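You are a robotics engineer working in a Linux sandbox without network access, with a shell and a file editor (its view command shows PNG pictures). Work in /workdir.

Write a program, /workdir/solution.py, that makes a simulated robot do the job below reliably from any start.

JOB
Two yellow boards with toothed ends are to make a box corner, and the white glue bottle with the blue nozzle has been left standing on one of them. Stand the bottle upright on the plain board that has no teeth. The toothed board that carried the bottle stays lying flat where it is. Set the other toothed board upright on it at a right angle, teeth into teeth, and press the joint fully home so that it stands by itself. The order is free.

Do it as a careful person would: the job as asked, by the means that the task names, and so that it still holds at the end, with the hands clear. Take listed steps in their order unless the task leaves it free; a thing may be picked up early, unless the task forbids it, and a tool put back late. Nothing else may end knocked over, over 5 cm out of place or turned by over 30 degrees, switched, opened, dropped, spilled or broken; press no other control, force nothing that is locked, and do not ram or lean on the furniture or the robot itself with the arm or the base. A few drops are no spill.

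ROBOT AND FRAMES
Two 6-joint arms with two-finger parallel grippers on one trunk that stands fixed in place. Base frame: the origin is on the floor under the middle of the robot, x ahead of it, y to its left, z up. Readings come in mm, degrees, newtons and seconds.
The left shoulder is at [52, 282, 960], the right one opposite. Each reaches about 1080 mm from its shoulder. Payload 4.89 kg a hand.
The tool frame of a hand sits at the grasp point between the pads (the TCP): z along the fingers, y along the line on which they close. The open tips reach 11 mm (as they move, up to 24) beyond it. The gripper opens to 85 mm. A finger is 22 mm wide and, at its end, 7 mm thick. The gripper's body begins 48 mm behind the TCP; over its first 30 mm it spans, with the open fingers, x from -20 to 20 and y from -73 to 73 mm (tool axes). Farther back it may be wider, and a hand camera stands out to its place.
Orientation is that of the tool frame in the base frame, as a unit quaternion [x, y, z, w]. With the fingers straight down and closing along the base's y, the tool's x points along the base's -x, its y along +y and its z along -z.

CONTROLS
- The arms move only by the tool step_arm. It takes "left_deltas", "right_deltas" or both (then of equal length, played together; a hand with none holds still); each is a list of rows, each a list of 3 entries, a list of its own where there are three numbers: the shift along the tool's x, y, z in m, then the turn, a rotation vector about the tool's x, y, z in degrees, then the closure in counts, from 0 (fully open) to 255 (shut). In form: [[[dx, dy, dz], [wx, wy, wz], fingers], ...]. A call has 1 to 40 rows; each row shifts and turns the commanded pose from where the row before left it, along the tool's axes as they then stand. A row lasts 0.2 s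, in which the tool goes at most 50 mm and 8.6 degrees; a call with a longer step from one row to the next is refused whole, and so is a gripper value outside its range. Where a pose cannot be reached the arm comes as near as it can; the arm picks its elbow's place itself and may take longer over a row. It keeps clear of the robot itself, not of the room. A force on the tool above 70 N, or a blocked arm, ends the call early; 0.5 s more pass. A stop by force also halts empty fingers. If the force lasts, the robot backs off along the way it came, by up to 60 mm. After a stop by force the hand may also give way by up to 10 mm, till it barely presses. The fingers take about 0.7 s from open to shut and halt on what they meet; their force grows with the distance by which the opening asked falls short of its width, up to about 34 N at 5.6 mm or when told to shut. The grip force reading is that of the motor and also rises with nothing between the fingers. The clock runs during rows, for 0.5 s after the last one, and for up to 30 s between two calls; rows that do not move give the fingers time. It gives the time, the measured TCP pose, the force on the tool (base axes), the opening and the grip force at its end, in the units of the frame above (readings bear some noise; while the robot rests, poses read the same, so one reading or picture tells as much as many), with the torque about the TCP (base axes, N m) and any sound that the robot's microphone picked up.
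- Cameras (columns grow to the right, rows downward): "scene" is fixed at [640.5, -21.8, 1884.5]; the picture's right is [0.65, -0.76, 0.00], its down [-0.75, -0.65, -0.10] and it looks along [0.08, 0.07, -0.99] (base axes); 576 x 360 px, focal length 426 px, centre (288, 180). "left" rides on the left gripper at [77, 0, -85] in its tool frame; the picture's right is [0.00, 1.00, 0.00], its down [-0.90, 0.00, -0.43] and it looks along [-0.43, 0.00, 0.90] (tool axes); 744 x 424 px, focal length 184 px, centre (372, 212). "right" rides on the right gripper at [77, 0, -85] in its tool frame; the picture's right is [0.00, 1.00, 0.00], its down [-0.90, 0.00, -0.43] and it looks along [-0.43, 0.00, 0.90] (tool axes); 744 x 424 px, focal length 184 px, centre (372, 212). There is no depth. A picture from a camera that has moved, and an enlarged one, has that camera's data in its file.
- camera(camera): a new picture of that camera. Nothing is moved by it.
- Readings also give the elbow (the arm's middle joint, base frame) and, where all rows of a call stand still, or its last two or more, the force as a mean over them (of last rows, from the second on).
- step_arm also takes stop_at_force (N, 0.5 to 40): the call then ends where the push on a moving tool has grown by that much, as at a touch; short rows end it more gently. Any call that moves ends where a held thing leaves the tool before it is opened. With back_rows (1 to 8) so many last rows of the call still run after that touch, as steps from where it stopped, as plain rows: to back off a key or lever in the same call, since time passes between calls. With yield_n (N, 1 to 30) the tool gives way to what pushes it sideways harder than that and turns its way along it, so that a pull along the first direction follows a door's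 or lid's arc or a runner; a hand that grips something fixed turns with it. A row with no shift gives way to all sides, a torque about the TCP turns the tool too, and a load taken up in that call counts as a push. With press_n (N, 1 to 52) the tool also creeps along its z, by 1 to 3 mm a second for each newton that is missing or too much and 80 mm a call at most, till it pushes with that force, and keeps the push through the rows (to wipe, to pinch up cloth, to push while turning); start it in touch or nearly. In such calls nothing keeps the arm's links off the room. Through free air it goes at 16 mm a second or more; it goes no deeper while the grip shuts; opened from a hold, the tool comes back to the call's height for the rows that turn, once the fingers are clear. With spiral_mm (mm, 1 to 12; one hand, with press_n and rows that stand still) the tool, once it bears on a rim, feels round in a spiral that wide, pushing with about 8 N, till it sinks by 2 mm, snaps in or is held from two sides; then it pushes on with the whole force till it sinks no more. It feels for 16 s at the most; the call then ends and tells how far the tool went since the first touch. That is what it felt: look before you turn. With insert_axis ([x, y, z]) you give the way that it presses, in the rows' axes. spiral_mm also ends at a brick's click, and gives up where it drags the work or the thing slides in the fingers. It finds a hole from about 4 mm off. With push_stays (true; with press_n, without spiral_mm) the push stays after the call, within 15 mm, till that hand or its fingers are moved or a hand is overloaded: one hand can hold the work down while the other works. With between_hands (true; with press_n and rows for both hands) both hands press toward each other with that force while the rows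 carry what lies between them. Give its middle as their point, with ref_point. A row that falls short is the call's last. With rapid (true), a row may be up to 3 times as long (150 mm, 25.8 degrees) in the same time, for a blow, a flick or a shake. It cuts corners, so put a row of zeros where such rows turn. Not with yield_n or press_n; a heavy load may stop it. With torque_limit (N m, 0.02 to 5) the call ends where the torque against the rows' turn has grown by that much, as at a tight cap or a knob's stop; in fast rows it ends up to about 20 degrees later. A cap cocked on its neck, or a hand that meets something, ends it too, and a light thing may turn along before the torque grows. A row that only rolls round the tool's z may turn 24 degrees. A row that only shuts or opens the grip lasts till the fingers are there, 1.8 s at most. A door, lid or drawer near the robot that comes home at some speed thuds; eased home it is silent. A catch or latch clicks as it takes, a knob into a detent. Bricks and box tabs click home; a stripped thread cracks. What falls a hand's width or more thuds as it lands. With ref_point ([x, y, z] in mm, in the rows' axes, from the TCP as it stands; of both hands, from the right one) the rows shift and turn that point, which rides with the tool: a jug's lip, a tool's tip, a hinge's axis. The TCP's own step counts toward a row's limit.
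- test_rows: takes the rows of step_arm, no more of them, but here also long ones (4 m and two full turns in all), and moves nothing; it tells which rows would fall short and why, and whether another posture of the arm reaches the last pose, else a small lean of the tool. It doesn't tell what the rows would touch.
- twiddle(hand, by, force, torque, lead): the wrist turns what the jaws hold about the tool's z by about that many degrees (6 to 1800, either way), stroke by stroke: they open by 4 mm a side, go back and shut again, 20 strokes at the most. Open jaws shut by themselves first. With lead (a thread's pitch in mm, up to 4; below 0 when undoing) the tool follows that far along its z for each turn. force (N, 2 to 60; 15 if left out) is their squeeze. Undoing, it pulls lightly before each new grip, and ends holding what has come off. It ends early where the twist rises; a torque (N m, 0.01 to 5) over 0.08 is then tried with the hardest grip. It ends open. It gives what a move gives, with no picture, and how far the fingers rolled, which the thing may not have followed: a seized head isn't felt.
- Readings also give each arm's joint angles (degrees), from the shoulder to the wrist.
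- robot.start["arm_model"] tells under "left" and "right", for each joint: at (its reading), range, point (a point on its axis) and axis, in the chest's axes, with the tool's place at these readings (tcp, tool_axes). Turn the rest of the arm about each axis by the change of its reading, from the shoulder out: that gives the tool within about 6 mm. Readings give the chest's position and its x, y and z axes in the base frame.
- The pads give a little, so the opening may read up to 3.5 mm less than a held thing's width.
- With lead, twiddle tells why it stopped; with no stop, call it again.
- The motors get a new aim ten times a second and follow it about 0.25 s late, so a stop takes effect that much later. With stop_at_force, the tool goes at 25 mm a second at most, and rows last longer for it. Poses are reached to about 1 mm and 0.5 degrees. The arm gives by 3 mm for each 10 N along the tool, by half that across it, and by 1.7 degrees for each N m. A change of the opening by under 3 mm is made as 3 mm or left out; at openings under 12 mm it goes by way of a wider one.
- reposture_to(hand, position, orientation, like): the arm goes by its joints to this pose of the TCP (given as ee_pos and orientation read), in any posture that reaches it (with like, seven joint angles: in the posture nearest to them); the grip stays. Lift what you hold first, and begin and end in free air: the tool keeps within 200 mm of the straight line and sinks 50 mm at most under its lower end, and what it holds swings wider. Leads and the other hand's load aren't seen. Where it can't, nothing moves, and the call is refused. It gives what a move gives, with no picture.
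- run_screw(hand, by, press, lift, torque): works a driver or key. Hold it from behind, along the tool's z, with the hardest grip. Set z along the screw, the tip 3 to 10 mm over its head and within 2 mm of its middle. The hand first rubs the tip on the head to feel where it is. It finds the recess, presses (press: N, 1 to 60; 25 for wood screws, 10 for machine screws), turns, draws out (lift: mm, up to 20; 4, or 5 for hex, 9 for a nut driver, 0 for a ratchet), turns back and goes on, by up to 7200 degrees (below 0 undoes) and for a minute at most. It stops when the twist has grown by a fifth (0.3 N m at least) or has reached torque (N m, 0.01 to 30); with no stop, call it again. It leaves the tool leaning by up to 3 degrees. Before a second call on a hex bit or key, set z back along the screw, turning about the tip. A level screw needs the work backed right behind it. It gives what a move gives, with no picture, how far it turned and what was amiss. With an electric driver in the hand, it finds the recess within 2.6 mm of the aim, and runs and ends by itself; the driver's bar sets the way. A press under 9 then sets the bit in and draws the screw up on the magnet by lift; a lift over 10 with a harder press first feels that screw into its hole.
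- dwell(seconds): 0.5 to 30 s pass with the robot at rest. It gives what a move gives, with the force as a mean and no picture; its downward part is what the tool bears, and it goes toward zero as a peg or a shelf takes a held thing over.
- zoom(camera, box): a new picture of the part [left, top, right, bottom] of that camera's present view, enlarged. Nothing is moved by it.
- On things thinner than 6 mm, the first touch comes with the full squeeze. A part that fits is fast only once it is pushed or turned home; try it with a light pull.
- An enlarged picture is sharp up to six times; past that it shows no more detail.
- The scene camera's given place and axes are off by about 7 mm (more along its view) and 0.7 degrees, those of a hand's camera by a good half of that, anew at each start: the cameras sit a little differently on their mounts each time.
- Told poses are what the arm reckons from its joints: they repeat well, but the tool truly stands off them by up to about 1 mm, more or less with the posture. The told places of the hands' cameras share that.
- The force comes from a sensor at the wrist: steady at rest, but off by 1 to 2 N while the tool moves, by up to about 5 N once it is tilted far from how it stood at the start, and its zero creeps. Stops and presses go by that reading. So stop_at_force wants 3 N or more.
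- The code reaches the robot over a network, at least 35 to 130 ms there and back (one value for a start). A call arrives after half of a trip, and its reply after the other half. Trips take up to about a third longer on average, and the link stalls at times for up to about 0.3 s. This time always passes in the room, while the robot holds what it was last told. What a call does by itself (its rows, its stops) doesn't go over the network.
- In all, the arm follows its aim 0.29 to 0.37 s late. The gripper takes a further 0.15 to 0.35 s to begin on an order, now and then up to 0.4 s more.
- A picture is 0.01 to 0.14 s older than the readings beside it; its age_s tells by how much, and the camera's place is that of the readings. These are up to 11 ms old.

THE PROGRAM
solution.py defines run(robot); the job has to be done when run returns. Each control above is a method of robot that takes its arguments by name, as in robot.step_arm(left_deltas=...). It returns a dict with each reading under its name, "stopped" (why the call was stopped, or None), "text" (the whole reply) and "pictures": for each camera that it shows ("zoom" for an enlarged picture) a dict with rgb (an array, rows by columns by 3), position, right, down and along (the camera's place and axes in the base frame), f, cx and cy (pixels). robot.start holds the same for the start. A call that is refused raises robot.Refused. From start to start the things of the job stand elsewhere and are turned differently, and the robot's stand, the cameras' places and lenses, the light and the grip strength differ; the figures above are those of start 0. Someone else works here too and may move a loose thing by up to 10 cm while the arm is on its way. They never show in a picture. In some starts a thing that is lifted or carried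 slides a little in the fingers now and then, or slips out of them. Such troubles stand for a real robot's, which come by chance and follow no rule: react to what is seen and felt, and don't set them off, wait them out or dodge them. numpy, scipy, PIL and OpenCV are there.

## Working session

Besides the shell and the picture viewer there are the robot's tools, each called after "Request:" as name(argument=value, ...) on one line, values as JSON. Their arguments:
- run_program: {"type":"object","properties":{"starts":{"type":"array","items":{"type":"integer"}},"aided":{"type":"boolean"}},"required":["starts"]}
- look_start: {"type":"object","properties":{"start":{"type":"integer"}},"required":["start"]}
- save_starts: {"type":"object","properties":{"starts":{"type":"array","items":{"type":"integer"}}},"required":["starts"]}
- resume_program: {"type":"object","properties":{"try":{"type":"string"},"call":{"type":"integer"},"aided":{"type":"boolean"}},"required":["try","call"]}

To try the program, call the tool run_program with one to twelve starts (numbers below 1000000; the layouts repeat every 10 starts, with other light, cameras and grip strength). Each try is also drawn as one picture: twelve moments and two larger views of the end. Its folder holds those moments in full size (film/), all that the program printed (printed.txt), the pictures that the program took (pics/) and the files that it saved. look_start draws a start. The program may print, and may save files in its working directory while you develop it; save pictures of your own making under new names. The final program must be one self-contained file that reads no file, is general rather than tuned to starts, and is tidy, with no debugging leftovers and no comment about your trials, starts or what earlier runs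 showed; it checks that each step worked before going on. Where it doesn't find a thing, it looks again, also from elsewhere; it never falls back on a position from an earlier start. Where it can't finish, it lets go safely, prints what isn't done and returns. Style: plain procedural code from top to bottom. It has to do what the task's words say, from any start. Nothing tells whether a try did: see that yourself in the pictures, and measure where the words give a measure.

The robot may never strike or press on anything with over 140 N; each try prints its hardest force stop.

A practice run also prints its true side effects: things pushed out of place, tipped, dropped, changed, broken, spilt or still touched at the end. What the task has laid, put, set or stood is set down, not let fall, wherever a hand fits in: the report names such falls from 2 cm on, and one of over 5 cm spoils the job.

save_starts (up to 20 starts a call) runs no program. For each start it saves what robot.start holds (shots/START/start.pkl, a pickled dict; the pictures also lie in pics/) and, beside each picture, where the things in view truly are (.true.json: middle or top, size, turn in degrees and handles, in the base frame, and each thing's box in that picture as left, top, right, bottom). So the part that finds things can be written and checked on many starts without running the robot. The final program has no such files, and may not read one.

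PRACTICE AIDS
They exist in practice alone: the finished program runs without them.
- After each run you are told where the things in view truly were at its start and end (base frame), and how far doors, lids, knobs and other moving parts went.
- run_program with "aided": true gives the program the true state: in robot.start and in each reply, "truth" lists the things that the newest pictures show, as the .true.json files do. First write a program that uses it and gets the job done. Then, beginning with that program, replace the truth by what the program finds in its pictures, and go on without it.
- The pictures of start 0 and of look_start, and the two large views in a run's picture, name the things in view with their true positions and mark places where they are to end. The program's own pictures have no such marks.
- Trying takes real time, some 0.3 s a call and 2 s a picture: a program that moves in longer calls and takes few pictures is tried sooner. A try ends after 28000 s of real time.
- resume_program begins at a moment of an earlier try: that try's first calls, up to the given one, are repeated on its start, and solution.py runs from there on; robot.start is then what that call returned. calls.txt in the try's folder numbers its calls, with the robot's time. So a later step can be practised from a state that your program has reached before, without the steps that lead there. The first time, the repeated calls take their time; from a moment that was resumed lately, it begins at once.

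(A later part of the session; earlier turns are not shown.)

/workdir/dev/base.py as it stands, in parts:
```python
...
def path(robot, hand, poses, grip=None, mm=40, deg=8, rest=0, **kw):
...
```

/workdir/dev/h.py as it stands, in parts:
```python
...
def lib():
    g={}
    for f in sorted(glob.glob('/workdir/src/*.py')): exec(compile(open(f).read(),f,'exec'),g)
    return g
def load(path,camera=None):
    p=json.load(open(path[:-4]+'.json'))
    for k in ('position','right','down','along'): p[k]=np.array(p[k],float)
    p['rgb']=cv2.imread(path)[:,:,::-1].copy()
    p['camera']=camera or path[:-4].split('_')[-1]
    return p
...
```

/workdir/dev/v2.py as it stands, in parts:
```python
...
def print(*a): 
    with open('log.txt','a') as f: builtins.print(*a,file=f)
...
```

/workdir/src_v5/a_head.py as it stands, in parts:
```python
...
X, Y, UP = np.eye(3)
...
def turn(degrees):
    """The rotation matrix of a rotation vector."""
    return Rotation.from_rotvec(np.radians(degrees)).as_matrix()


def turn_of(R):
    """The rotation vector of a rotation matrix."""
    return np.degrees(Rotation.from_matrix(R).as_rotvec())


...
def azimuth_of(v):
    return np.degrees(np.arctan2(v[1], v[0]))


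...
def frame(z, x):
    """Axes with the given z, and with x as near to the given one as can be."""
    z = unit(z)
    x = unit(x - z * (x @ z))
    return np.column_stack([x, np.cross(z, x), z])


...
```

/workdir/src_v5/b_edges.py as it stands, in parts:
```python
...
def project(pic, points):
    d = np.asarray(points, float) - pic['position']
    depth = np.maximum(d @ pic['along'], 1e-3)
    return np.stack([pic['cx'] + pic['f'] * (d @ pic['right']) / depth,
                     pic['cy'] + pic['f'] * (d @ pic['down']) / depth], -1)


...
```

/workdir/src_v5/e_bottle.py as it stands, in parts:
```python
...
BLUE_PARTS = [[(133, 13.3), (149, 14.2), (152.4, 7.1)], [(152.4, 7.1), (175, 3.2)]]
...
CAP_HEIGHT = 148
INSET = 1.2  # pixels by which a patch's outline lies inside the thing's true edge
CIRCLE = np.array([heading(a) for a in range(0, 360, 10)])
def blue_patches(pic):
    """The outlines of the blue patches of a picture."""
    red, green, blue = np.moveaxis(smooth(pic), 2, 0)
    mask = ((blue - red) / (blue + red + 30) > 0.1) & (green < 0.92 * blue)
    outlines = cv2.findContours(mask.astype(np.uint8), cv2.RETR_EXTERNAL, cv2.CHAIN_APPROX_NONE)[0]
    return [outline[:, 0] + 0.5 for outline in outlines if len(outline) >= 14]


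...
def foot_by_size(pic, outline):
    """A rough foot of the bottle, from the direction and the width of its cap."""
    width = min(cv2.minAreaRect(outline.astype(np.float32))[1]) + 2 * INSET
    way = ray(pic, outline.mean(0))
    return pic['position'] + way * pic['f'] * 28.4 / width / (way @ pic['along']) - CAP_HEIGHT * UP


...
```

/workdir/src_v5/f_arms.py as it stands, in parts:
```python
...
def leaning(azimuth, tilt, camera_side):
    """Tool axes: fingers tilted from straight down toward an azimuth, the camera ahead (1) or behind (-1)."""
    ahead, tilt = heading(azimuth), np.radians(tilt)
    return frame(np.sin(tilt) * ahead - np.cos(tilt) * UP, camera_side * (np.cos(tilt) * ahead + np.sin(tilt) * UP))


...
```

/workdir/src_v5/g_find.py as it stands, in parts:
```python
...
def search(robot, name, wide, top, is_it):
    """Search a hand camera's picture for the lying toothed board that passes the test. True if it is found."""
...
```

```bash
cd /workdir; cat src/c_search.py src/d_learn.py; cat dev/build.py dev/e_lean.py dev/h.py
```

```text
# ---------------------------------------------------------------- searching the bench

CELL = 2.0
SEARCH_X, SEARCH_Y = np.arange(400, 1150, CELL), np.arange(-650, 800, CELL)


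def from_above(pic, height):
    """The picture laid out on a level plane (rows along y, columns along x), and where it is seen."""
    x, y = np.meshgrid(SEARCH_X, SEARCH_Y)
    uv = project(pic, np.dstack([x, y, np.full(x.shape, height)]))
    image = sample(pic['rgb'].astype(np.float32), uv)
    return image, cv2.erode(in_sight(pic, uv).astype(np.float32), np.ones((7, 7)))


def stencil_axes(azimuth, radius):
    """Distances along and across a direction, for each cell of a square stencil."""
    x, y = np.meshgrid(*[CELL * np.arange(-(radius // CELL), radius // CELL + 1)] * 2)
    c, s, _ = heading(azimuth)
    return c * x + s * y, c * y - s * x


def spread(image, stencil):
    return cv2.filter2D(image, -1, stencil.astype(np.float32), borderType=cv2.BORDER_CONSTANT)


def peaks(scores, azimuths, height, count, apart):
    """The best places in a stack of score maps, as (score, position, azimuth); apart: along and across."""
    best, which = scores.max(0), scores.argmax(0)
    found = []
    for _ in range(count):
        row, column = np.unravel_index(best.argmax(), best.shape)
        azimuth = float(azimuths[which[row, column]])
        found.append((best[row, column], np.array([SEARCH_X[column], SEARCH_Y[row], height]), azimuth))
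        cv2.ellipse(best, (int(column), int(row)), [int(a / CELL) for a in apart], azimuth, 0, 360, -1.0, -1)
    return found


def rows_of_teeth(pic, top):
    """Places where the picture has stripes of the teeth's pitch and extent."""
    image, seen = from_above(pic, top)
    grey = np.log(image.mean(2) + 20)
    ripple = (grey - cv2.GaussianBlur(grey, (0, 0), PITCH / CELL / 2.5)) * seen
    azimuths, scores = np.arange(0, 180, 6), []
    for azimuth in azimuths:
        along, across = stencil_axes(azimuth, 86)
        window = (np.abs(along) < WIDTH / 2) & (np.abs(across) < DEPTH / 2)
        window = window / window.sum()
        phase = 2 * np.pi * along / PITCH
        wave = np.hypot(spread(ripple, window * np.cos(phase)), spread(ripple, window * np.sin(phase)))
        scores.append(wave / np.sqrt(np.abs(spread(ripple ** 2, window)) + 0.04 ** 2))
    return peaks(np.array(scores), azimuths, top - THICK / 2, 3, (190, 28))


def plain_outlines(pic, top):
    """Places where the picture has the four sides of a board's top."""
    image, seen = from_above(pic, top)
    field = edge_field(cv2.GaussianBlur(image, (0, 0), 0.7), 0.012)
    field = cv2.GaussianBlur(field * seen[..., None], (0, 0), 1.2)
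    azimuths, scores = np.arange(0, 180, 3), []
    for azimuth in azimuths:
        score = 1.0
        for normal, distance, length in ((azimuth, WIDTH / 2, LENGTH), (azimuth + 90, LENGTH / 2, WIDTH)):
            across, along = stencil_axes(normal, length / 2)
            line = (np.abs(across) < CELL) & (np.abs(along) < length / 2)
            side = np.maximum(spread(field @ heading(2 * normal)[:2].astype(np.float32), line / line.sum()), 0) + 0.03
            cells = np.round(heading(normal)[1::-1] * distance / CELL).astype(int)
            score = score * np.roll(side, cells, (0, 1)) * np.roll(side, -cells, (0, 1))
        scores.append(score ** 0.25)
    return peaks(np.array(scores), azimuths, top - THICK / 2, 7, (50, 50))


# ---------------------------------------------------------------- the cameras' mounts and the boards' poses

# One Kalman filter holds, six numbers each, the errors of the cameras on their mounts
# and the poses of both toothed boards. Seeing a board from several sides sorts these apart.
MOUNT_DOUBT = {'left': [4, 4, 7] + [0.45] * 3, 'right': [4, 4, 7] + [0.45] * 3, 'scene': [8, 8, 15] + [0.8] * 3}
SLOT = {name: slice(6 * k, 6 * k + 6) for k, name in enumerate([*MOUNT_DOUBT, 'flat', 'loose'])}
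KNOWN = {}


def forget_everything():
    KNOWN.clear()
    KNOWN['covariance'] = np.zeros((6 * len(SLOT), 6 * len(SLOT)))
    for camera, doubt in MOUNT_DOUBT.items():
        KNOWN[camera] = np.zeros(6)
        KNOWN['covariance'][SLOT[camera], SLOT[camera]] = np.diag(np.square(doubt))


def camera_axes(pic):
    return np.column_stack([pic['right'], pic['down'], pic['along']])


def corrected(pic):
    """Give the picture its camera's place and axes as they are now known."""
    position, axes = pic.setdefault('told', (pic['position'], camera_axes(pic)))
    error = KNOWN[pic['camera']]
    pic['position'] = position + axes @ error[:3]
    pic['right'], pic['down'], pic['along'] = (axes @ turn(error[3:])).T
    return pic


def lay_anew(name, pose):
    """Take a board as lying level somewhere near this pose, whatever was known of it."""
    p, R = pose
    KNOWN[name] = (p, frame(UP * np.sign(R[2, 2]), R[:, 0]))
    covariance = KNOWN['covariance']
    covariance[SLOT[name]] = covariance[:, SLOT[name]] = 0
    covariance[SLOT[name], SLOT[name]] = np.diag(np.square([40, 40, 40, 0.08, 0.08, 10]))


def learn(name, pic, pose, scatter):
    """Work one sighting of a lying board into the filter."""
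    axes = camera_axes(pic)
    rate = np.zeros((6, 6 * len(SLOT)))
    rate[:, SLOT[name]] = np.eye(6)
    lever = np.radians(np.cross(pose[0] - pic['position'], axes.T).T)
    rate[:, SLOT[pic['camera']]] = np.block([[-axes, lever], [np.zeros((3, 3)), -axes]])
    covariance = KNOWN['covariance']
    for _ in range(2):
        surprise = np.r_[pose[0] - KNOWN[name][0], turn_of(pose[1] @ KNOWN[name][1].T)]
        expected = rate @ covariance @ rate.T + scatter + np.diag(np.square([0.7] * 3 + [0.15] * 3))
        if surprise @ np.linalg.solve(expected, surprise) < 40:
            break
        lay_anew(name, pose)
    else:
        return
    gain = covariance @ rate.T @ np.linalg.inv(expected)
    change = gain @ surprise
    covariance -= gain @ expected @ gain.T
    for key, slot in SLOT.items():
        if key in MOUNT_DOUBT:
            KNOWN[key] = KNOWN[key] + change[slot]
        elif key in KNOWN:
            KNOWN[key] = (KNOWN[key][0] + change[slot][:3], turn(change[slot][3:]) @ KNOWN[key][1])


def match_lying(pic, guess, span=16, swing=1.5):
    """The fit of a lying toothed board near a guess: pose, share of agreeing edges, covariance."""
    poses = swung(guess, UP, np.arange(-swing, swing + 0.1, 1.5))
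    pose = slide_board(pic, TOOTHED, poses, lattice([X, Y], [span, span], 2), 1.3)
    pose = slide_board(pic, TOOTHED, swung(pose, UP, (-0.8, 0, 0.8)), lattice([X, Y, UP], [9, 9, 12], 1.5))
    return fit_board(pic, TOOTHED, pose, [10, 10, 10, 1.5, 1.5, 3], (2.5, 2, 1.5, 1, 0.5))


def turned_over(pose):
    """A toothed board in the same outline with its other face up, teeth and gaps changing places."""
    return pose[0], pose[1] * [-1, 1, -1]


def toothed_guesses(position, azimuth):
    """The four ways a toothed board can lie with its teeth in this row."""
    poses = [(position, frame(UP, way * heading(azimuth))) for way in (1, -1)]
    return poses + [turned_over(pose) for pose in poses]

import glob, sys, re
final = 'final' in sys.argv
text = ''.join(open(f).read() for f in sorted(glob.glob('/workdir/src/*.py')))
if final:
    text = ''.join(l for l in text.splitlines(True) if not l.rstrip().endswith('#dev'))
for extra in sys.argv[1:]:
    if extra.endswith('.py'): text += open(extra).read()
open('/workdir/solution.py', 'w').write(text)
compile(text, 'solution.py', 'exec'); print(len(text.splitlines()), 'lines')

import pickle
def run(robot):
    begin(robot)
    move(robot, 'right', OUTLOOKS['right'][0])
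    find_carrier(robot)
    sight(robot, 'right', 'flat'); sight(robot, 'scene', 'flat')
    foot, view = see_bottle(robot)
    take_bottle(robot, foot, view)
    foot = see_bottle_near(robot, tool('left')[0] - 72 * UP, [20, 20, 20])
    az = azimuth_of(tool('left')[1][:, 2])
    data = []
    for tilt, h, short in [(70, 72, 6), (84, 80, 6), (84, 100, 18), (70, 100, 18), (70, 90, -6), (60, 90, 6), (50, 85, 12), (50, 105, 0), (40, 100, 10), (30, 108, 10), (25, 108, 14)]:
        fingers(robot, 'left', OPEN)
        move(robot, 'left', (foot + h * UP - short * heading(az), leaning(az, tilt, 1)), pace=8, swing=5, stop_at_force=4)
        fingers(robot, 'left', SHUT)
        pic = look(robot, 'left')
        data.append((tilt, h, short, foot, tool('left'), {k: v for k, v in pic.items()}, opening('left')))
    fingers(robot, 'left', OPEN)
    move(robot, 'left', (foot + 72 * UP - 6 * heading(az), leaning(az, 70, 1)), pace=8, swing=5)
    fingers(robot, 'left', SHUT)
    for k in range(4):
        nudge(robot, 'left', 4 * UP + 5 * Y); print(NOW['left_ft_force'], NOW['left_ft_torque'])
    leave_bottle(robot)
    pickle.dump(data, open('lean.pkl', 'wb'))
import json, cv2, numpy as np, glob, re, time, os, sys
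np.set_printoptions(precision=2, suppress=True, linewidth=200)
def lib():
    g={}
    for f in sorted(glob.glob('/workdir/src/*.py')): exec(compile(open(f).read(),f,'exec'),g)
    return g
def load(path,camera=None):
    p=json.load(open(path[:-4]+'.json'))
    for k in ('position','right','down','along'): p[k]=np.array(p[k],float)
    p['rgb']=cv2.imread(path)[:,:,::-1].copy()
    p['camera']=camera or path[:-4].split('_')[-1]
    return p
def truth(start):
    T={}
    for f in glob.glob('/workdir/shots/%d/pics/*.true.json'%(start%10))+glob.glob('/workdir/shots/%d/pics/*.true.json'%(start%10+10)):
        for t in json.load(open(f))['things']: T[t['name'].replace('yellow pine ','')]=t
    if 'end board' not in T: T['end board']={'centre':list(np.array(T['side board']['centre'])+[168,-223,0]),'yaw':90}
    return T
def draw(g,pic,boards,scale=1):
    im=cv2.resize(pic['rgb'],None,fx=scale,fy=scale,interpolation=cv2.INTER_CUBIC)
    for k,b in enumerate(boards):
        uv=g['seen_edges'](pic,*b,2,boards)[3]
        for u in uv: cv2.circle(im,(int((u[0]*scale-.5)*16),int((u[1]*scale-.5)*16)),10,[(255,0,0),(0,0,255),(0,160,0)][k%3],-1,cv2.LINE_AA,4)
    return im[:,:,::-1]
```

```bash
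cd /workdir; python3 dev/build.py final; cat dev/f3.py dev/f5.py; grep -n "bottle\|move left" runs/035_start128/log.txt | head -70; ls runs/035_start128/pics | sed -n 55,110p | grep png
```

```text
1251 lines

_count = {}
def _first(name):
    _count[name] = _count.get(name, 0) + 1
    return _count[name]
_take = take_lying
def take_lying(robot):
    if _first('take') == 1:
        board = KNOWN['loose']
        ahead, R = lying_axes(board)[:, 1], straight_over(board, 25)
        spot = board[0] - 75 * ahead + THICK / 2 * UP
        move(robot, 'right', (spot + 120 * UP, R), (spot + 28 * UP, R), grip=OPEN)
        nudge(robot, 'right', -24 * UP, pace=3, stop_at_force=4)
        p = tool('right')[0] - 7 * UP
        q = p + 75 * ahead + 25 * X
        move(robot, 'right', (p, R), (q, R), (q + 36 * UP, R), pace=3)
        nudge(robot, 'right', 100 * UP)
        note('FAULT pushed in')
    return _take(robot)

_count = {}
def _first(name):
    _count[name] = _count.get(name, 0) + 1
    return _count[name]
_mesh, _seat, _run = mesh_teeth, seat, run
def mesh_teeth(robot, board):
    board = _mesh(robot, board)
    if board and _first('mesh') == 1:
        note('FAULT falls to the bottom')
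        fingers(robot, 'right', AJAR)
        fingers(robot, 'right', SHUT)
        board = see_joint(robot, board)
        return board and _mesh(robot, board)
    return board
def seat(robot, board, shove):
    if KNOWN['flat'][0][0] < 720:
        return _seat(robot, board, shove)
    if not shove:
        note('FAULT gap overlooked')
        return board
    global match_flat
    keep = match_flat
    def blind(pic, board):
        p, R = KNOWN['flat']
        KNOWN['flat'] = (p + offset_of(board, (p, R))[1] * R[:, 1], R)
        return True
    match_flat = blind
    blind(None, board)
    board = _seat(robot, board, shove)
    match_flat = keep
    return board
def run(robot):
    _count.clear()
    _run(robot)
2:   3.5 move left [599.8, 220.4, 1230.3] off [-0.2, 0.4, 0.3] [-0.04, -0.26, 0.23] F [0.8, 0.0, -0.7] w 85.2 
10:  10.5 move left [599.9, 220.8, 1230.1] off [-0.1, 0.8, 0.1] [0.09, 0.44, 0.13] F [0.7, 0.0, -0.6] w 85.2 
13:  16.2 move left [751.0, 194.3, 1176.1] off [-0.05, -1.08, 0.33] [-0.02, -0.1, -0.36] F [-1.7, 1.0, 1.4] w 85.2 
16:  19.7 move left [760.0, 244.8, 1047.2] off [0.56, -0.37, -0.38] [0.04, -0.02, 0.11] F [-5.0, 2.2, 3.7] w 85.2 
18:  19.7 bottle [759.56, 82.79, 889.31] 0.46
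19:  22.2 move left [758.7, 159.9, 987.9] off [-0.86, 0.63, 0.94] [0.1, 0.05, 0.07] F [-5.2, 2.2, 3.7] w 85.2 
20:  22.2 bottle [759.28, 86.49, 890.56] 0.25
21:  24.0 move left [758.5, 91.5, 962.4] off [-0.78, -0.99, -0.16] [-0.3, 0.13, -0.09] F [-4.3, 2.4, 3.8] w 85.2 
22:  24.0 bottle [759.33, 82.4, 888.74] 0.16
23:  26.8 move left [758.9, 91.7, 962.8] off [0.4, 0.2, 0.4] [0.05, 0.05, 0.07] F [-4.8, 2.1, 3.6] w 41.2 
24:  26.8 bottle [758.52, 82.32, 888.86] 0.19
25:  28.1 move left [759.3, 91.8, 973.1] off [0.4, 0.1, -0.96] [-0.05, -0.05, -0.07] F [-5.1, 2.2, 0.9] w 41.2 
26:  28.1 bottle [758.4, 82.06, 898.91] 0.18
27:  29.7 move left [768.2, 125.9, 974.9] off [0.33, 0.73, 0.6] [0.07, 0.01, 0.02] F [-4.9, 2.0, 1.0] w 41.2 
28:  29.7 bottle [767.62, 115.96, 900.99] 0.14
29:  31.3 move left [776.6, 158.9, 974.8] off [-0.14, -0.26, 0.78] [-0.28, -0.19, -0.24] F [-5.0, 0.9, 6.2] w 41.6 
30:  31.3 bottle [777.12, 142.74, 889.11] 0.16
31:  32.5 move left [776.4, 159.1, 984.9] off [-0.2, 0.2, -0.9] [0.42, 0.05, 0.18] F [-4.7, 2.0, 0.4] w 41.6 
32:  32.5 bottle [777.19, 142.73, 899.02] 0.17
33:  34.7 move left [783.2, 188.3, 986.4] off [0.04, 0.47, 0.41] [-0.33, -0.08, -0.14] F [-4.4, 3.0, 2.1] w 39.2 
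34:  34.7 bottle [780.74, 216.71, 875.07] 0.27
35:  36.3 move left [783.4, 187.3, 1011.1] off [0.2, -1.0, -0.34] [0.06, 0.07, -0.04] F [-4.5, 2.3, 0.2] w 39.2 
36:  36.3 bottle [780.71, 215.77, 899.56] 0.29
37:  38.0 move left [795.0, 212.5, 1011.7] off [-0.24, 0.11, 0.05] [-0.01, -0.01, -0.02] F [-4.5, 2.3, 0.8] w 39.2 
38:  38.0 bottle [790.9, 240.77, 900.26] 0.27
39:  39.8 move left [795.2, 212.0, 1004.6] off [0.2, -0.5, 40.9] [0.05, -0.08, 0.15] F [-4.3, 2.3, 2.9] w 39.2 stopped in row 5 (left hand): the force on the tool changed by as much as was asked; the commanded pose now li
40:  41.4 move left [795.2, 212.0, 1004.6] off [0.0, 0.0, 0.0] [-0.05, 0.04, 0.07] F [-4.4, 2.4, 2.6] w 85.2 
41:  44.3 move left [774.3, 313.9, 1218.4] off [-0.48, 0.31, 0.29] [0.18, -0.03, -0.06] F [-4.9, 1.9, 2.9] w 85.2 
42:  49.0 move left [599.8, 219.5, 1230.3] off [-0.2, -0.5, 0.3] [-0.02, -0.01, 0.11] F [0.9, 0.0, -0.7] w 85.2 
45:  51.2 move left [680.3, 370.4, 1199.9] off [0.3, 0.4, -0.1] [0.14, -0.06, -0.22] F [0.4, 0.1, -0.4] w 85.2 
48:  54.1 move left [560.9, 129.7, 1241.0] off [0.9, -0.3, 1.0] [-0.2, 0.01, 0.14] F [0.5, 0.7, -0.4] w 85.2 
51:  55.9 move left [600.7, 220.1, 1229.7] off [0.7, 0.1, -0.3] [-0.11, 0.1, -0.02] F [0.8, -0.1, -0.8] w 85.2 
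54:  58.1 move left [679.9, 370.4, 1200.4] off [-0.1, 0.4, 0.4] [0.24, 0.07, -0.09] F [0.4, -0.4, -0.3] w 85.2 
57:  60.9 move left [560.4, 129.2, 1240.7] off [0.4, -0.8, 0.7] [-0.2, 0.01, 0.14] F [0.3, 0.8, -0.9] w 85.2 
60:  62.7 move left [600.0, 220.0, 1229.7] off [0.0, 0.0, -0.3] [0.13, -0.01, -0.09] F [0.7, -0.1, -0.8] w 85.2 
63:  64.9 move left [678.9, 370.3, 1200.5] off [-1.1, 0.3, 0.5] [-0.14, -0.06, 0.22] F [0.4, 0.1, -0.4] w 85.2 
66:  67.7 move left [560.1, 130.1, 1239.5] off [0.1, 0.1, -0.5] [0.14, -0.15, 0.12] F [0.7, 0.3, -0.6] w 85.2 
69:  69.5 move left [600.0, 219.7, 1230.0] off [0.0, -0.3, 0.0] [0.18, 0.21, -0.32] F [0.6, 0.0, -0.8] w 85.2 
72:  71.7 move left [680.6, 370.6, 1199.1] off [0.6, 0.6, -0.9] [-0.37, -0.17, 0.19] F [0.5, 0.1, -0.2] w 85.2 
046_left.png
048_left.png
055_zoom.png
056_left.png
058_zoom.png
059_left.png
062_zoom.png
063_left.png
065_zoom.png
066_left.png
068_zoom.png
069_left.png
072_zoom.png
073_left.png
075_zoom.png
076_left.png
078_zoom.png
079_left.png
082_zoom.png
083_left.png
085_zoom.png
086_left.png
088_zoom.png
089_left.png
```

```bash
cd /workdir; cat dev/mont.py; python3 - <<'E'
import pickle, cv2, numpy as np
d=pickle.load(open('runs/036_start128/lean.pkl','rb'))
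ims=[x[5]['rgb'][:,:,::-1] for x in d]
ims+= [cv2.imread('runs/035_start128/pics/046_left.png')]
ims=[cv2.resize(i,(496,283),interpolation=cv2.INTER_AREA) for i in ims]
for k,x in enumerate(d): cv2.putText(ims[k],str(x[:3])+' w %.0f'%x[6],(5,20),0,0.6,(0,0,255),2)
cv2.imwrite('m.png',np.vstack([np.hstack(ims[k:k+3]) for k in range(0,12,3)]))
E
```

```text
import sys, cv2, numpy as np
out, cols = sys.argv[1], int(sys.argv[2])
ims=[cv2.imread(f) for f in sys.argv[3:]]
h=max(i.shape[0] for i in ims); w=max(i.shape[1] for i in ims)
T=[]
for f,i in zip(sys.argv[3:],ims):
    c=np.zeros((h,w,3),np.uint8); c[:i.shape[0],:i.shape[1]]=i
    cv2.putText(c,'/'.join(f.split('/')[-3:])[-40:],(5,15),0,0.5,(0,0,255),1); T.append(c)
while len(T)%cols: T.append(T[0]*0)
cv2.imwrite(out,np.vstack([np.hstack(T[k:k+cols]) for k in range(0,len(T),cols)]))
```

View /workdir/m.png

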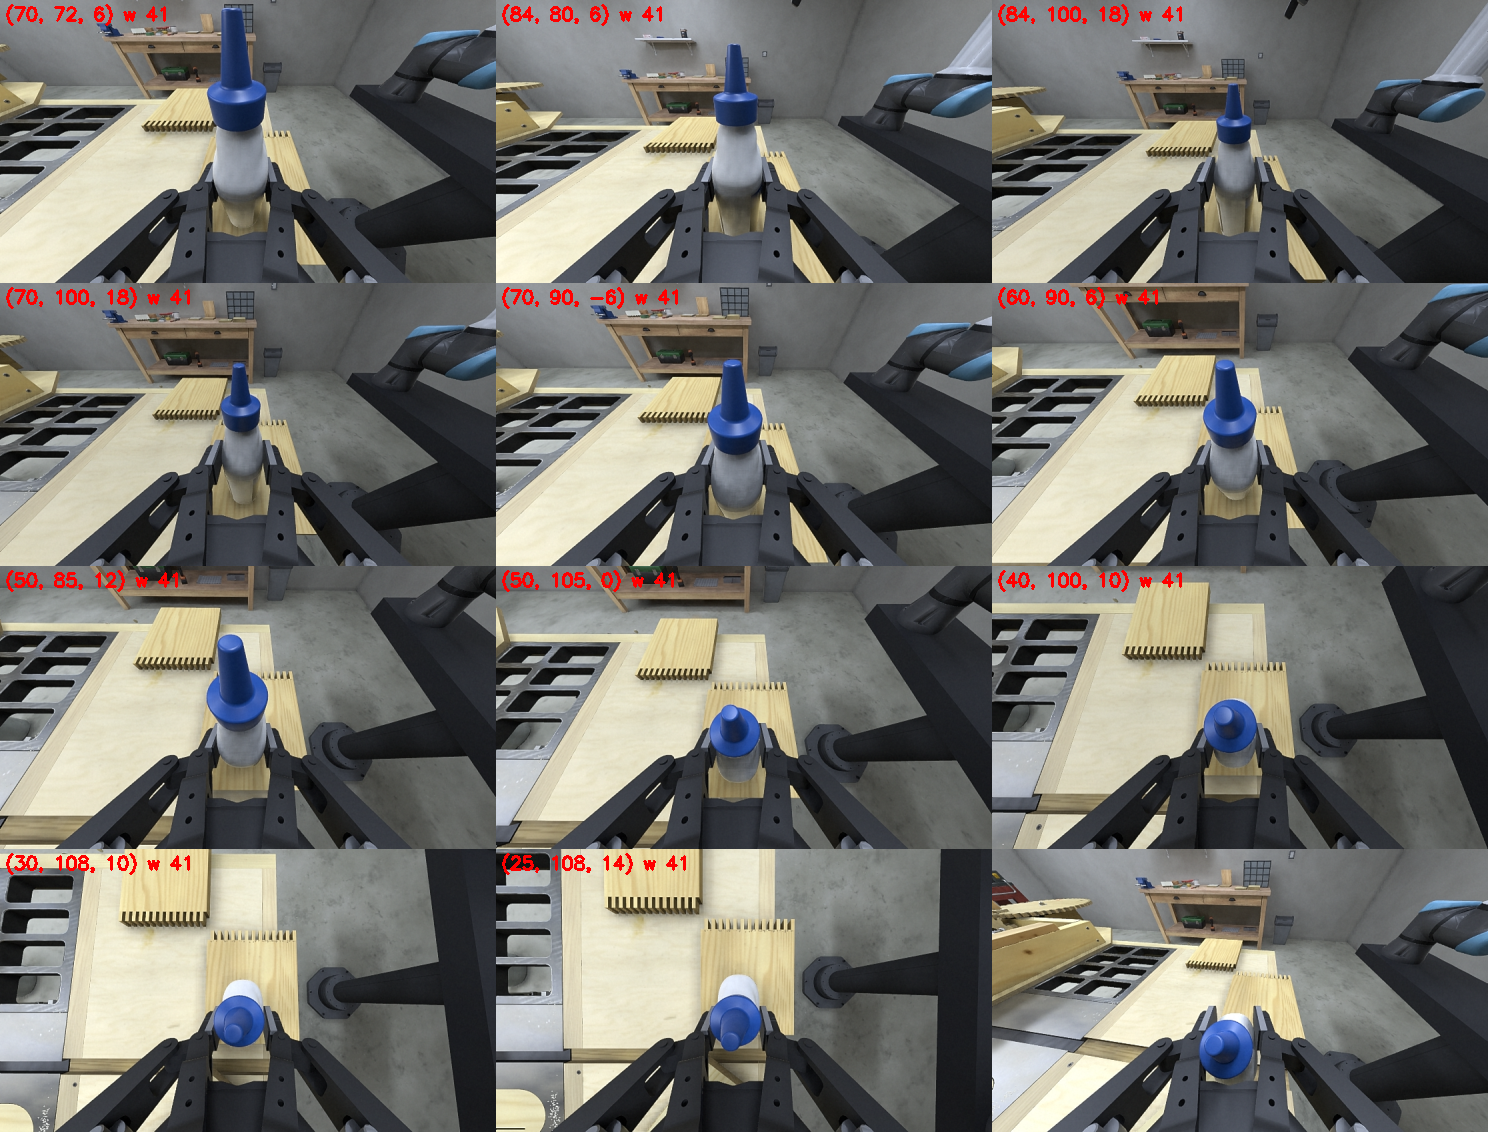

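```bash
cd /workdir; cat > dev/t61.py <<'E'
import sys; sys.path.insert(0,'dev')
from h import *
import pickle
g=lib(); globals().update({k:v for k,v in g.items() if not k.startswith('__')})

def blue_gaps2(pic, outline, foot, axes=np.eye(3)):
    normals = np.vstack([CIRCLE, CIRCLE @ turn(5 * UP)])[:, :2].T
    parts = [project(pic, foot + np.vstack([r * CIRCLE + h * UP for h, r in part]) @ axes.T) for part in BLUE_PARTS]
    return np.minimum(*[(outline @ normals - (rings @ normals).max(0)).max(1) for rings in parts]) + INSET

def fit_held(pic, outline, grip):
    p, R = grip
    outline = outline[outline[:, 1] > 2]
    def pose(v):
        axes = turn(v[3] * R[:, 1]) @ frame(UP, R[:, 2])
        return p + axes @ v[:3], axes
    def misses(v):
        gap = blue_gaps2(pic, outline, *pose(v))
        return np.r_[np.arcsinh(gap) * np.sqrt(min(1, 25 / len(gap))), (v - [6, 0, -80, 0]) / [10, 5, 20, 30]]
    fits = [least_squares(misses, [6, 0, h, lean], max_nfev=40, diff_step=None) for h, lean in ((-75,0),(-100,-30),(-100,30))]
    v = min(fits, key=lambda f: f.cost).x
    foot, axes = pose(v)
    scale = pic['f'] / np.linalg.norm(foot + CAP_HEIGHT * axes[:,2] - pic['position'])
    return v, np.percentile(np.abs(blue_gaps2(pic, outline, foot, axes)), 65) / (1 + 1.5 * scale), [round(f.cost,1) for f in fits]

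for s in (128,152,85):
    print(s)
    for tilt,h,short,foot,(p,R),pic,w in pickle.load(open('runs/036_start%d/lean.pkl'%s,'rb')):
        # rotate the world so that the tool is at 70
        az=azimuth_of(R[:,2]); R70=leaning(az,70,1); Q=R70@R.T
        pic=dict(pic)
        pic['position']=p+Q@(pic['position']-p)
        for k in ('right','down','along'): pic[k]=Q@pic[k]
        true=turn_of(Q)@R70[:,1]
        t=time.time()
        res=[fit_held(pic,o,(p,R70)) for o in blue_patches(pic) if np.linalg.norm(foot_by_size(pic,o)-(p-72*UP))<90]
        v,m,c=min(res,key=lambda r:r[1])
        print('true',short,-h,round(true,1),'fit',v,round(m,2),c,len(res),round(time.time()-t,2))
E
python3 dev/t61.py
```

```text
128
true 6 -72 -0.0 fit [  7.59  -0.03 -72.32   1.34] 0.14 [np.float64(7.3), np.float64(105.7), np.float64(7.3)] 1 0.11
true 6 -80 -14.0 fit [ -2.33  -0.08 -79.85 -19.74] 0.19 [np.float64(7.2), np.float64(78.9), np.float64(7.2)] 1 0.12
true 18 -100 -14.1 fit [ 17.88  -0.8  -99.76 -12.43] 0.15 [np.float64(4.7), np.float64(4.7), np.float64(4.7)] 1 0.08
true 18 -100 -0.3 fit [ 16.36  -0.49 -98.04  -1.43] 0.11 [np.float64(3.7), np.float64(3.7), np.float64(80.8)] 1 0.09
true -6 -90 0.3 fit [ -6.36  -1.26 -89.9   -0.93] 0.11 [np.float64(5.1), np.float64(5.1), np.float64(5.1)] 1 0.07
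true 6 -90 9.9 fit [  6.46  -0.11 -89.66   9.31] 0.11 [np.float64(4.5), np.float64(4.5), np.float64(4.5)] 1 0.06
true 12 -85 20.1 fit [ 13.29  -0.71 -84.25  19.36] 0.11 [np.float64(6.3), np.float64(6.3), np.float64(6.3)] 1 0.06
true 0 -105 20.0 fit [   1.41   -0.48 -102.08   19.73] 0.14 [np.float64(5.8), np.float64(43.6), np.float64(5.8)] 1 0.08
true 10 -100 30.0 fit [  9.17  -0.49 -97.88  26.11] 0.12 [np.float64(5.0), np.float64(42.9), np.float64(5.0)] 1 0.09
true 10 -108 39.9 fit [  -0.66   -0.86 -102.04   20.27] 0.13 [np.float64(5.1), np.float64(44.9), np.float64(5.1)] 1 0.09
true 14 -108 45.1 fit [  -1.02   -0.99 -101.17   20.35] 0.15 [np.float64(12.3), np.float64(38.5), np.float64(12.3)] 1 0.1
152
true 6 -72 -0.0 fit [  7.67   0.22 -71.66   0.77] 0.19 [np.float64(9.1), np.float64(9.1), np.float64(9.1)] 1 0.1
true 6 -80 -13.8 fit [  6.62   1.11 -79.97 -12.71] 0.21 [np.float64(6.8), np.float64(6.8), np.float64(6.8)] 1 0.09
true 18 -100 -14.2 fit [  20.52    0.88 -100.22  -11.33] 0.15 [np.float64(5.3), np.float64(5.3), np.float64(5.3)] 1 0.07
true 18 -100 -0.1 fit [ 17.11   1.13 -99.92  -2.79] 0.15 [np.float64(5.6), np.float64(5.6), np.float64(80.3)] 1 0.08
true -6 -90 -0.1 fit [ -7.37   0.63 -89.25  -2.09] 0.14 [np.float64(7.9), np.float64(7.9), np.float64(7.9)] 1 0.06
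true 6 -90 10.2 fit [  7.5    1.16 -91.24   9.73] 0.2 [np.float64(15.3), np.float64(15.3), np.float64(15.3)] 1 0.08
true 12 -85 20.1 fit [ 12.27   0.47 -84.96  19.65] 0.14 [np.float64(10.3), np.float64(10.3), np.float64(10.3)] 1 0.08
true 0 -105 19.9 fit [  -0.68    0.22 -102.81   19.14] 0.14 [np.float64(6.1), np.float64(44.5), np.float64(6.1)] 1 0.06
true 10 -100 29.8 fit [  5.53   1.13 -97.1   23.3 ] 0.13 [np.float64(4.5), np.float64(42.4), np.float64(4.5)] 1 0.07
true 10 -108 40.1 fit [  -5.66    1.31 -104.51   16.55] 0.14 [np.float64(7.2), np.float64(6.5), np.float64(7.2)] 1 0.05
true 14 -108 44.9 fit [  -4.      0.35 -102.46   17.63] 0.2 [np.float64(15.9), np.float64(41.5), np.float64(15.9)] 1 0.12
85
true 6 -72 0.0 fit [  7.79   0.65 -72.61   1.45] 0.14 [np.float64(5.1), np.float64(96.2), np.float64(5.1)] 1 0.09
true 6 -80 -11.5 fit [  7.3    0.79 -80.52 -10.6 ] 0.17 [np.float64(5.2), np.float64(5.2), np.float64(5.2)] 1 0.05
true 18 -100 -14.4 fit [ 17.64  -0.58 -99.04 -14.22] 0.15 [np.float64(5.5), np.float64(5.5), np.float64(5.5)] 1 0.06
true 18 -100 0.0 fit [ 17.02  -0.11 -99.35  -2.88] 0.21 [np.float64(7.4), np.float64(7.4), np.float64(7.4)] 1 0.07
true -6 -90 0.1 fit [ -8.19  -0.21 -90.85  -3.27] 0.17 [np.float64(9.5), np.float64(9.5), np.float64(9.5)] 1 0.06
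true 6 -90 10.2 fit [  6.26   0.63 -89.99   9.36] 0.13 [np.float64(12.3), np.float64(12.3), np.float64(12.3)] 1 0.07
true 12 -85 20.0 fit [ 11.97   0.46 -85.18  19.15] 0.15 [np.float64(9.7), np.float64(9.7), np.float64(9.7)] 1 0.07
true 0 -105 19.8 fit [   0.43    0.3  -102.43   18.5 ] 0.12 [np.float64(4.6), np.float64(44.1), np.float64(4.6)] 1 0.08
true 10 -100 30.1 fit [  2.46   0.31 -96.8   20.41] 0.11 [np.float64(4.3), np.float64(41.3), np.float64(4.4)] 1 0.08
true 10 -108 40.2 fit [  12.35    0.18 -104.98   40.44] 0.18 [np.float64(8.1), np.float64(8.7), np.float64(8.1)] 1 0.06
true 14 -108 44.8 fit [  -3.98    0.35 -101.08   18.35] 0.21 [np.float64(20.6), np.float64(20.7), np.float64(20.6)] 1 0.11
```

```bash
cd /workdir; python3 - <<'E'
import re,glob,ast,numpy as np
np.set_printoptions(precision=1,suppress=True)
for f in sorted(glob.glob('runs/03[1-5]_start*/log.txt')+glob.glob('runs/01[5-8]_start*/log.txt')):
    L=open(f).read().splitlines(); last=None; out=[]
    for a,b in zip(L,L[1:]):
        m=re.search(r'move left (\[.*?\]).* w ([\d.]+)',a); n=re.search(r' bottle (\[.*?\])',b)
        if m and n and float(m.group(2))<70:
            d=np.array(ast.literal_eval(n.group(1)))-ast.literal_eval(m.group(1))
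            v=np.array([np.hypot(d[0],d[1])*np.sign(-d[1]),d[2]])
            if last is None or np.linalg.norm(v-last)>4: out.append((v.round(0).tolist(),float(m.group(2))))
            last=v
    if len(out)>1: print(f[5:-8],out)
E
sed -i 's/\[6, 0, -80, 0\]) \/ \[10, 5, 20, 30\]/[10, 0, -80, 0]) \/ [6, 5, 20, 60]/; s/((-75,0),(-100,-30),(-100,30))/((-75,0),(-100,-30),(-100,20),(-100,50))/; s/\[round(f.cost,1) for f in fits\]/[(round(float(f.cost),1),int(f.x[3])) for f in fits]/' dev/t61.py; python3 dev/t61.py
```

```text
016_start27 [([6.0, -73.0], 41.1), ([6.0, -85.0], 42.0), ([5.0, -96.0], 41.1), ([6.0, -73.0], 41.7), ([6.0, -78.0], 41.1)]
016_start29 [([5.0, -72.0], 43.6), ([8.0, -78.0], 41.2)]
016_start32 [([7.0, -74.0], 41.3), ([6.0, -106.0], 41.3), ([6.0, -73.0], 41.3), ([5.0, -97.0], 41.3), ([6.0, -72.0], 41.3), ([6.0, -78.0], 41.3)]
016_start33 [([7.0, -73.0], 41.2), ([6.0, -85.0], 41.2)]
016_start34 [([7.0, -72.0], 42.2), ([11.0, -73.0], 42.2)]
016_start35 [([7.0, -72.0], 41.3), ([7.0, -85.0], 41.3), ([5.0, -90.0], 41.3), ([6.0, -94.0], 40.8)]
017_start32 [([8.0, -72.0], 41.3), ([15.0, -85.0], 41.3)]
018_start44 [([5.0, -72.0], 41.0), ([4.0, -85.0], 41.0), ([3.0, -92.0], 40.7), ([5.0, -72.0], 41.0), ([6.0, -83.0], 41.0), ([5.0, -116.0], 40.3), ([4.0, -72.0], 41.8)]
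018_start45 [([6.0, -73.0], 41.3), ([5.0, -86.0], 41.3), ([6.0, -98.0], 41.3), ([7.0, -73.0], 41.3)]
018_start46 [([6.0, -72.0], 41.2), ([4.0, -84.0], 41.2)]
018_start47 [([7.0, -72.0], 41.2), ([6.0, -84.0], 41.2)]
018_start48 [([7.0, -73.0], 41.3), ([6.0, -86.0], 41.3), ([4.0, -89.0], 41.3)]
018_start52 [([6.0, -73.0], 41.2), ([15.0, -107.0], 41.6), ([4.0, -72.0], 41.6), ([4.0, -77.0], 41.2)]
018_start53 [([7.0, -72.0], 41.3), ([11.0, -85.0], 41.9)]
031_start60 [([5.0, -73.0], 41.2), ([5.0, -85.0], 41.2), ([5.0, -96.0], 41.2), ([6.0, -73.0], 41.2), ([4.0, -76.0], 41.2)]
031_start61 [([7.0, -73.0], 41.1), ([4.0, -76.0], 41.1)]
031_start66 [([6.0, -72.0], 41.1), ([5.0, -83.0], 41.1)]
032_start58 [([6.0, -72.0], 41.2), ([5.0, -85.0], 41.2), ([6.0, -97.0], 41.2), ([7.0, -73.0], 41.2), ([2.0, -78.0], 41.2)]
033_start72 [([7.0, -73.0], 41.1), ([3.0, -77.0], 41.1), ([-2.0, -79.0], 41.1)]
033_start73 [([7.0, -73.0], 41.2), ([7.0, -85.0], 41.2), ([9.0, -96.0], 41.2), ([7.0, -72.0], 41.2)]
033_start74 [([8.0, -74.0], 41.0), ([3.0, -79.0], 41.0)]
033_start75 [([8.0, -73.0], 41.2), ([4.0, -78.0], 41.2), ([-2.0, -81.0], 41.2), ([-7.0, -85.0], 40.7), ([7.0, -72.0], 41.6), ([9.0, -98.0], 41.2), ([7.0, -72.0], 41.6)]
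034_start81 [([7.0, -73.0], 41.1), ([-2.0, -81.0], 41.1)]
034_start87 [([8.0, -73.0], 41.2), ([3.0, -78.0], 41.2)]
034_start89 [([8.0, -74.0], 41.3), ([8.0, -86.0], 41.3), ([4.0, -92.0], 41.3), ([5.0, -72.0], 41.3), ([3.0, -78.0], 41.3), ([-1.0, -82.0], 41.3)]
034_start91 [([7.0, -73.0], 41.2), ([7.0, -84.0], 41.2), ([3.0, -90.0], 41.2), ([-1.0, -94.0], 40.8), ([5.0, -72.0], 41.2)]
035_start101 [([7.0, -73.0], 41.2), ([5.0, -77.0], 41.2)]
035_start128 [([9.0, -74.0], 41.2), ([16.0, -86.0], 41.6), ([-29.0, -111.0], 39.2)]
035_start146 [([8.0, -74.0], 41.6), ([6.0, -79.0], 41.2)]
035_start159 [([8.0, -73.0], 41.2), ([5.0, -76.0], 41.2)]
035_start95 [([5.0, -73.0], 41.1), ([5.0, -86.0], 41.1)]
128
true 6 -72 -0.0 fit [  8.01  -0.03 -72.36   1.68] 0.14 [(7.4, 1), (115.3, 6), (7.4, 1), (121.2, 0)] 1 0.15
true 6 -80 -14.0 fit [  5.73  -0.01 -79.96 -13.68] 0.22 [(8.6, -13), (8.6, -13), (155.3, 27), (8.6, -13)] 1 0.16
true 18 -100 -14.1 fit [ 16.94  -0.8  -99.38 -13.45] 0.15 [(4.8, -13), (4.8, -13), (4.8, -13), (4.8, -13)] 1 0.08
true 18 -100 -0.3 fit [ 16.16  -0.49 -97.98  -1.69] 0.12 [(3.7, -1), (3.7, -1), (3.7, -1), (97.1, -6)] 1 0.08
true -6 -90 0.3 fit [ -5.65  -1.29 -89.75  -0.11] 0.12 [(7.9, 0), (7.9, 0), (7.9, 0), (7.9, 0)] 1 0.08
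true 6 -90 9.9 fit [  6.56  -0.11 -89.65   9.43] 0.12 [(4.6, 9), (4.6, 9), (4.6, 9), (4.6, 9)] 1 0.07
true 12 -85 20.1 fit [ 13.29  -0.71 -84.25  19.36] 0.11 [(6.0, 19), (6.0, 19), (6.0, 19), (6.0, 19)] 1 0.08
true 0 -105 20.0 fit [   1.47   -0.48 -102.07   19.79] 0.13 [(6.6, 19), (31.2, -154), (6.6, 19), (6.6, 19)] 1 0.1
true 10 -100 30.0 fit [  9.18  -0.49 -97.88  26.13] 0.12 [(4.7, 26), (37.7, -134), (4.7, 26), (4.7, 26)] 1 0.11
true 10 -108 39.9 fit [  15.6    -0.87 -104.89   41.85] 0.12 [(5.4, 41), (23.4, -157), (6.2, 20), (5.4, 41)] 1 0.11
true 14 -108 45.1 fit [  18.02   -1.05 -104.83   45.04] 0.12 [(6.1, 45), (31.4, -163), (13.4, 26), (6.1, 45)] 1 0.1
152
true 6 -72 -0.0 fit [  8.62   0.22 -71.79   1.51] 0.2 [(9.1, 1), (9.1, 1), (9.1, 1), (9.1, 1)] 1 0.09
true 6 -80 -13.8 fit [  7.87   1.12 -80.11 -11.74] 0.21 [(6.9, -11), (6.9, -11), (114.5, 23), (6.9, -11)] 1 0.1
true 18 -100 -14.2 fit [ 19.57   0.88 -99.8  -12.43] 0.16 [(5.6, -12), (5.6, -12), (82.8, -12), (5.6, -12)] 1 0.08
true 18 -100 -0.1 fit [ 16.91   1.13 -99.85  -3.05] 0.14 [(5.6, -3), (5.6, -3), (5.6, -3), (98.3, 0)] 1 0.09
true -6 -90 -0.1 fit [ -6.75   0.62 -89.11  -1.38] 0.14 [(11.1, -1), (11.1, -1), (11.1, -1), (11.1, -1)] 1 0.07
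true 6 -90 10.2 fit [  7.62   1.16 -91.24   9.85] 0.2 [(15.3, 9), (15.3, 9), (15.3, 9), (15.3, 9)] 1 0.08
true 12 -85 20.1 fit [ 12.28   0.47 -84.96  19.66] 0.14 [(10.0, 19), (10.0, 19), (10.0, 19), (10.0, 19)] 1 0.08
true 0 -105 19.9 fit [  -0.59    0.22 -102.82   19.25] 0.15 [(7.6, 42), (25.8, -156), (7.2, 19), (7.6, 42)] 1 0.09
true 10 -100 29.8 fit [  7.32   1.16 -97.55  25.35] 0.12 [(4.6, 23), (26.3, -153), (4.6, 23), (4.5, 25)] 1 0.07
true 10 -108 40.1 fit [  11.91    1.3  -105.86   40.59] 0.13 [(6.4, 40), (23.7, -158), (6.4, 40), (6.4, 40)] 1 0.09
true 14 -108 44.9 fit [  16.75    0.3  -105.7    45.15] 0.14 [(6.3, 45), (38.0, -143), (16.8, 34), (6.3, 45)] 1 0.08
85
true 6 -72 0.0 fit [  8.56   0.64 -72.72   2.06] 0.14 [(5.2, 2), (5.2, 2), (122.2, 6), (5.2, 2)] 1 0.1
true 6 -80 -11.5 fit [  8.35   0.78 -80.69  -9.76] 0.16 [(5.2, -9), (5.2, -9), (96.9, -2), (5.2, -9)] 1 0.09
true 18 -100 -14.4 fit [ 16.58  -0.59 -98.61 -15.28] 0.16 [(5.5, -15), (5.5, -15), (81.8, -13), (5.5, -15)] 1 0.07
true 18 -100 0.0 fit [ 16.76  -0.11 -99.27  -3.22] 0.22 [(7.5, -3), (7.5, -3), (98.5, 0), (98.6, 0)] 1 0.1
true -6 -90 0.1 fit [ -7.65  -0.21 -90.7   -2.64] 0.18 [(12.9, -2), (12.9, -2), (12.9, -2), (12.9, -2)] 1 0.09
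true 6 -90 10.2 fit [  6.48   0.62 -89.95   9.64] 0.13 [(12.4, 9), (12.4, 9), (12.4, 9), (12.4, 9)] 1 0.09
true 12 -85 20.0 fit [ 11.98   0.46 -85.18  19.16] 0.15 [(9.4, 19), (9.4, 19), (9.4, 19), (9.4, 19)] 1 0.09
true 0 -105 19.8 fit [   0.51    0.3  -102.44   18.58] 0.11 [(5.6, 18), (24.5, -156), (5.6, 18), (5.9, 42)] 1 0.11
true 10 -100 30.1 fit [  7.18   0.33 -97.72  25.8 ] 0.11 [(4.8, 20), (4.8, 20), (4.4, 25), (4.4, 25)] 1 0.08
true 10 -108 40.2 fit [  12.36    0.18 -104.98   40.45] 0.18 [(7.2, 40), (26.2, -160), (7.2, 40), (7.2, 40)] 1 0.09
true 14 -108 44.8 fit [  16.68    0.33 -104.18   44.82] 0.14 [(6.6, 44), (35.7, -164), (20.6, 36), (6.6, 44)] 1 0.09
```

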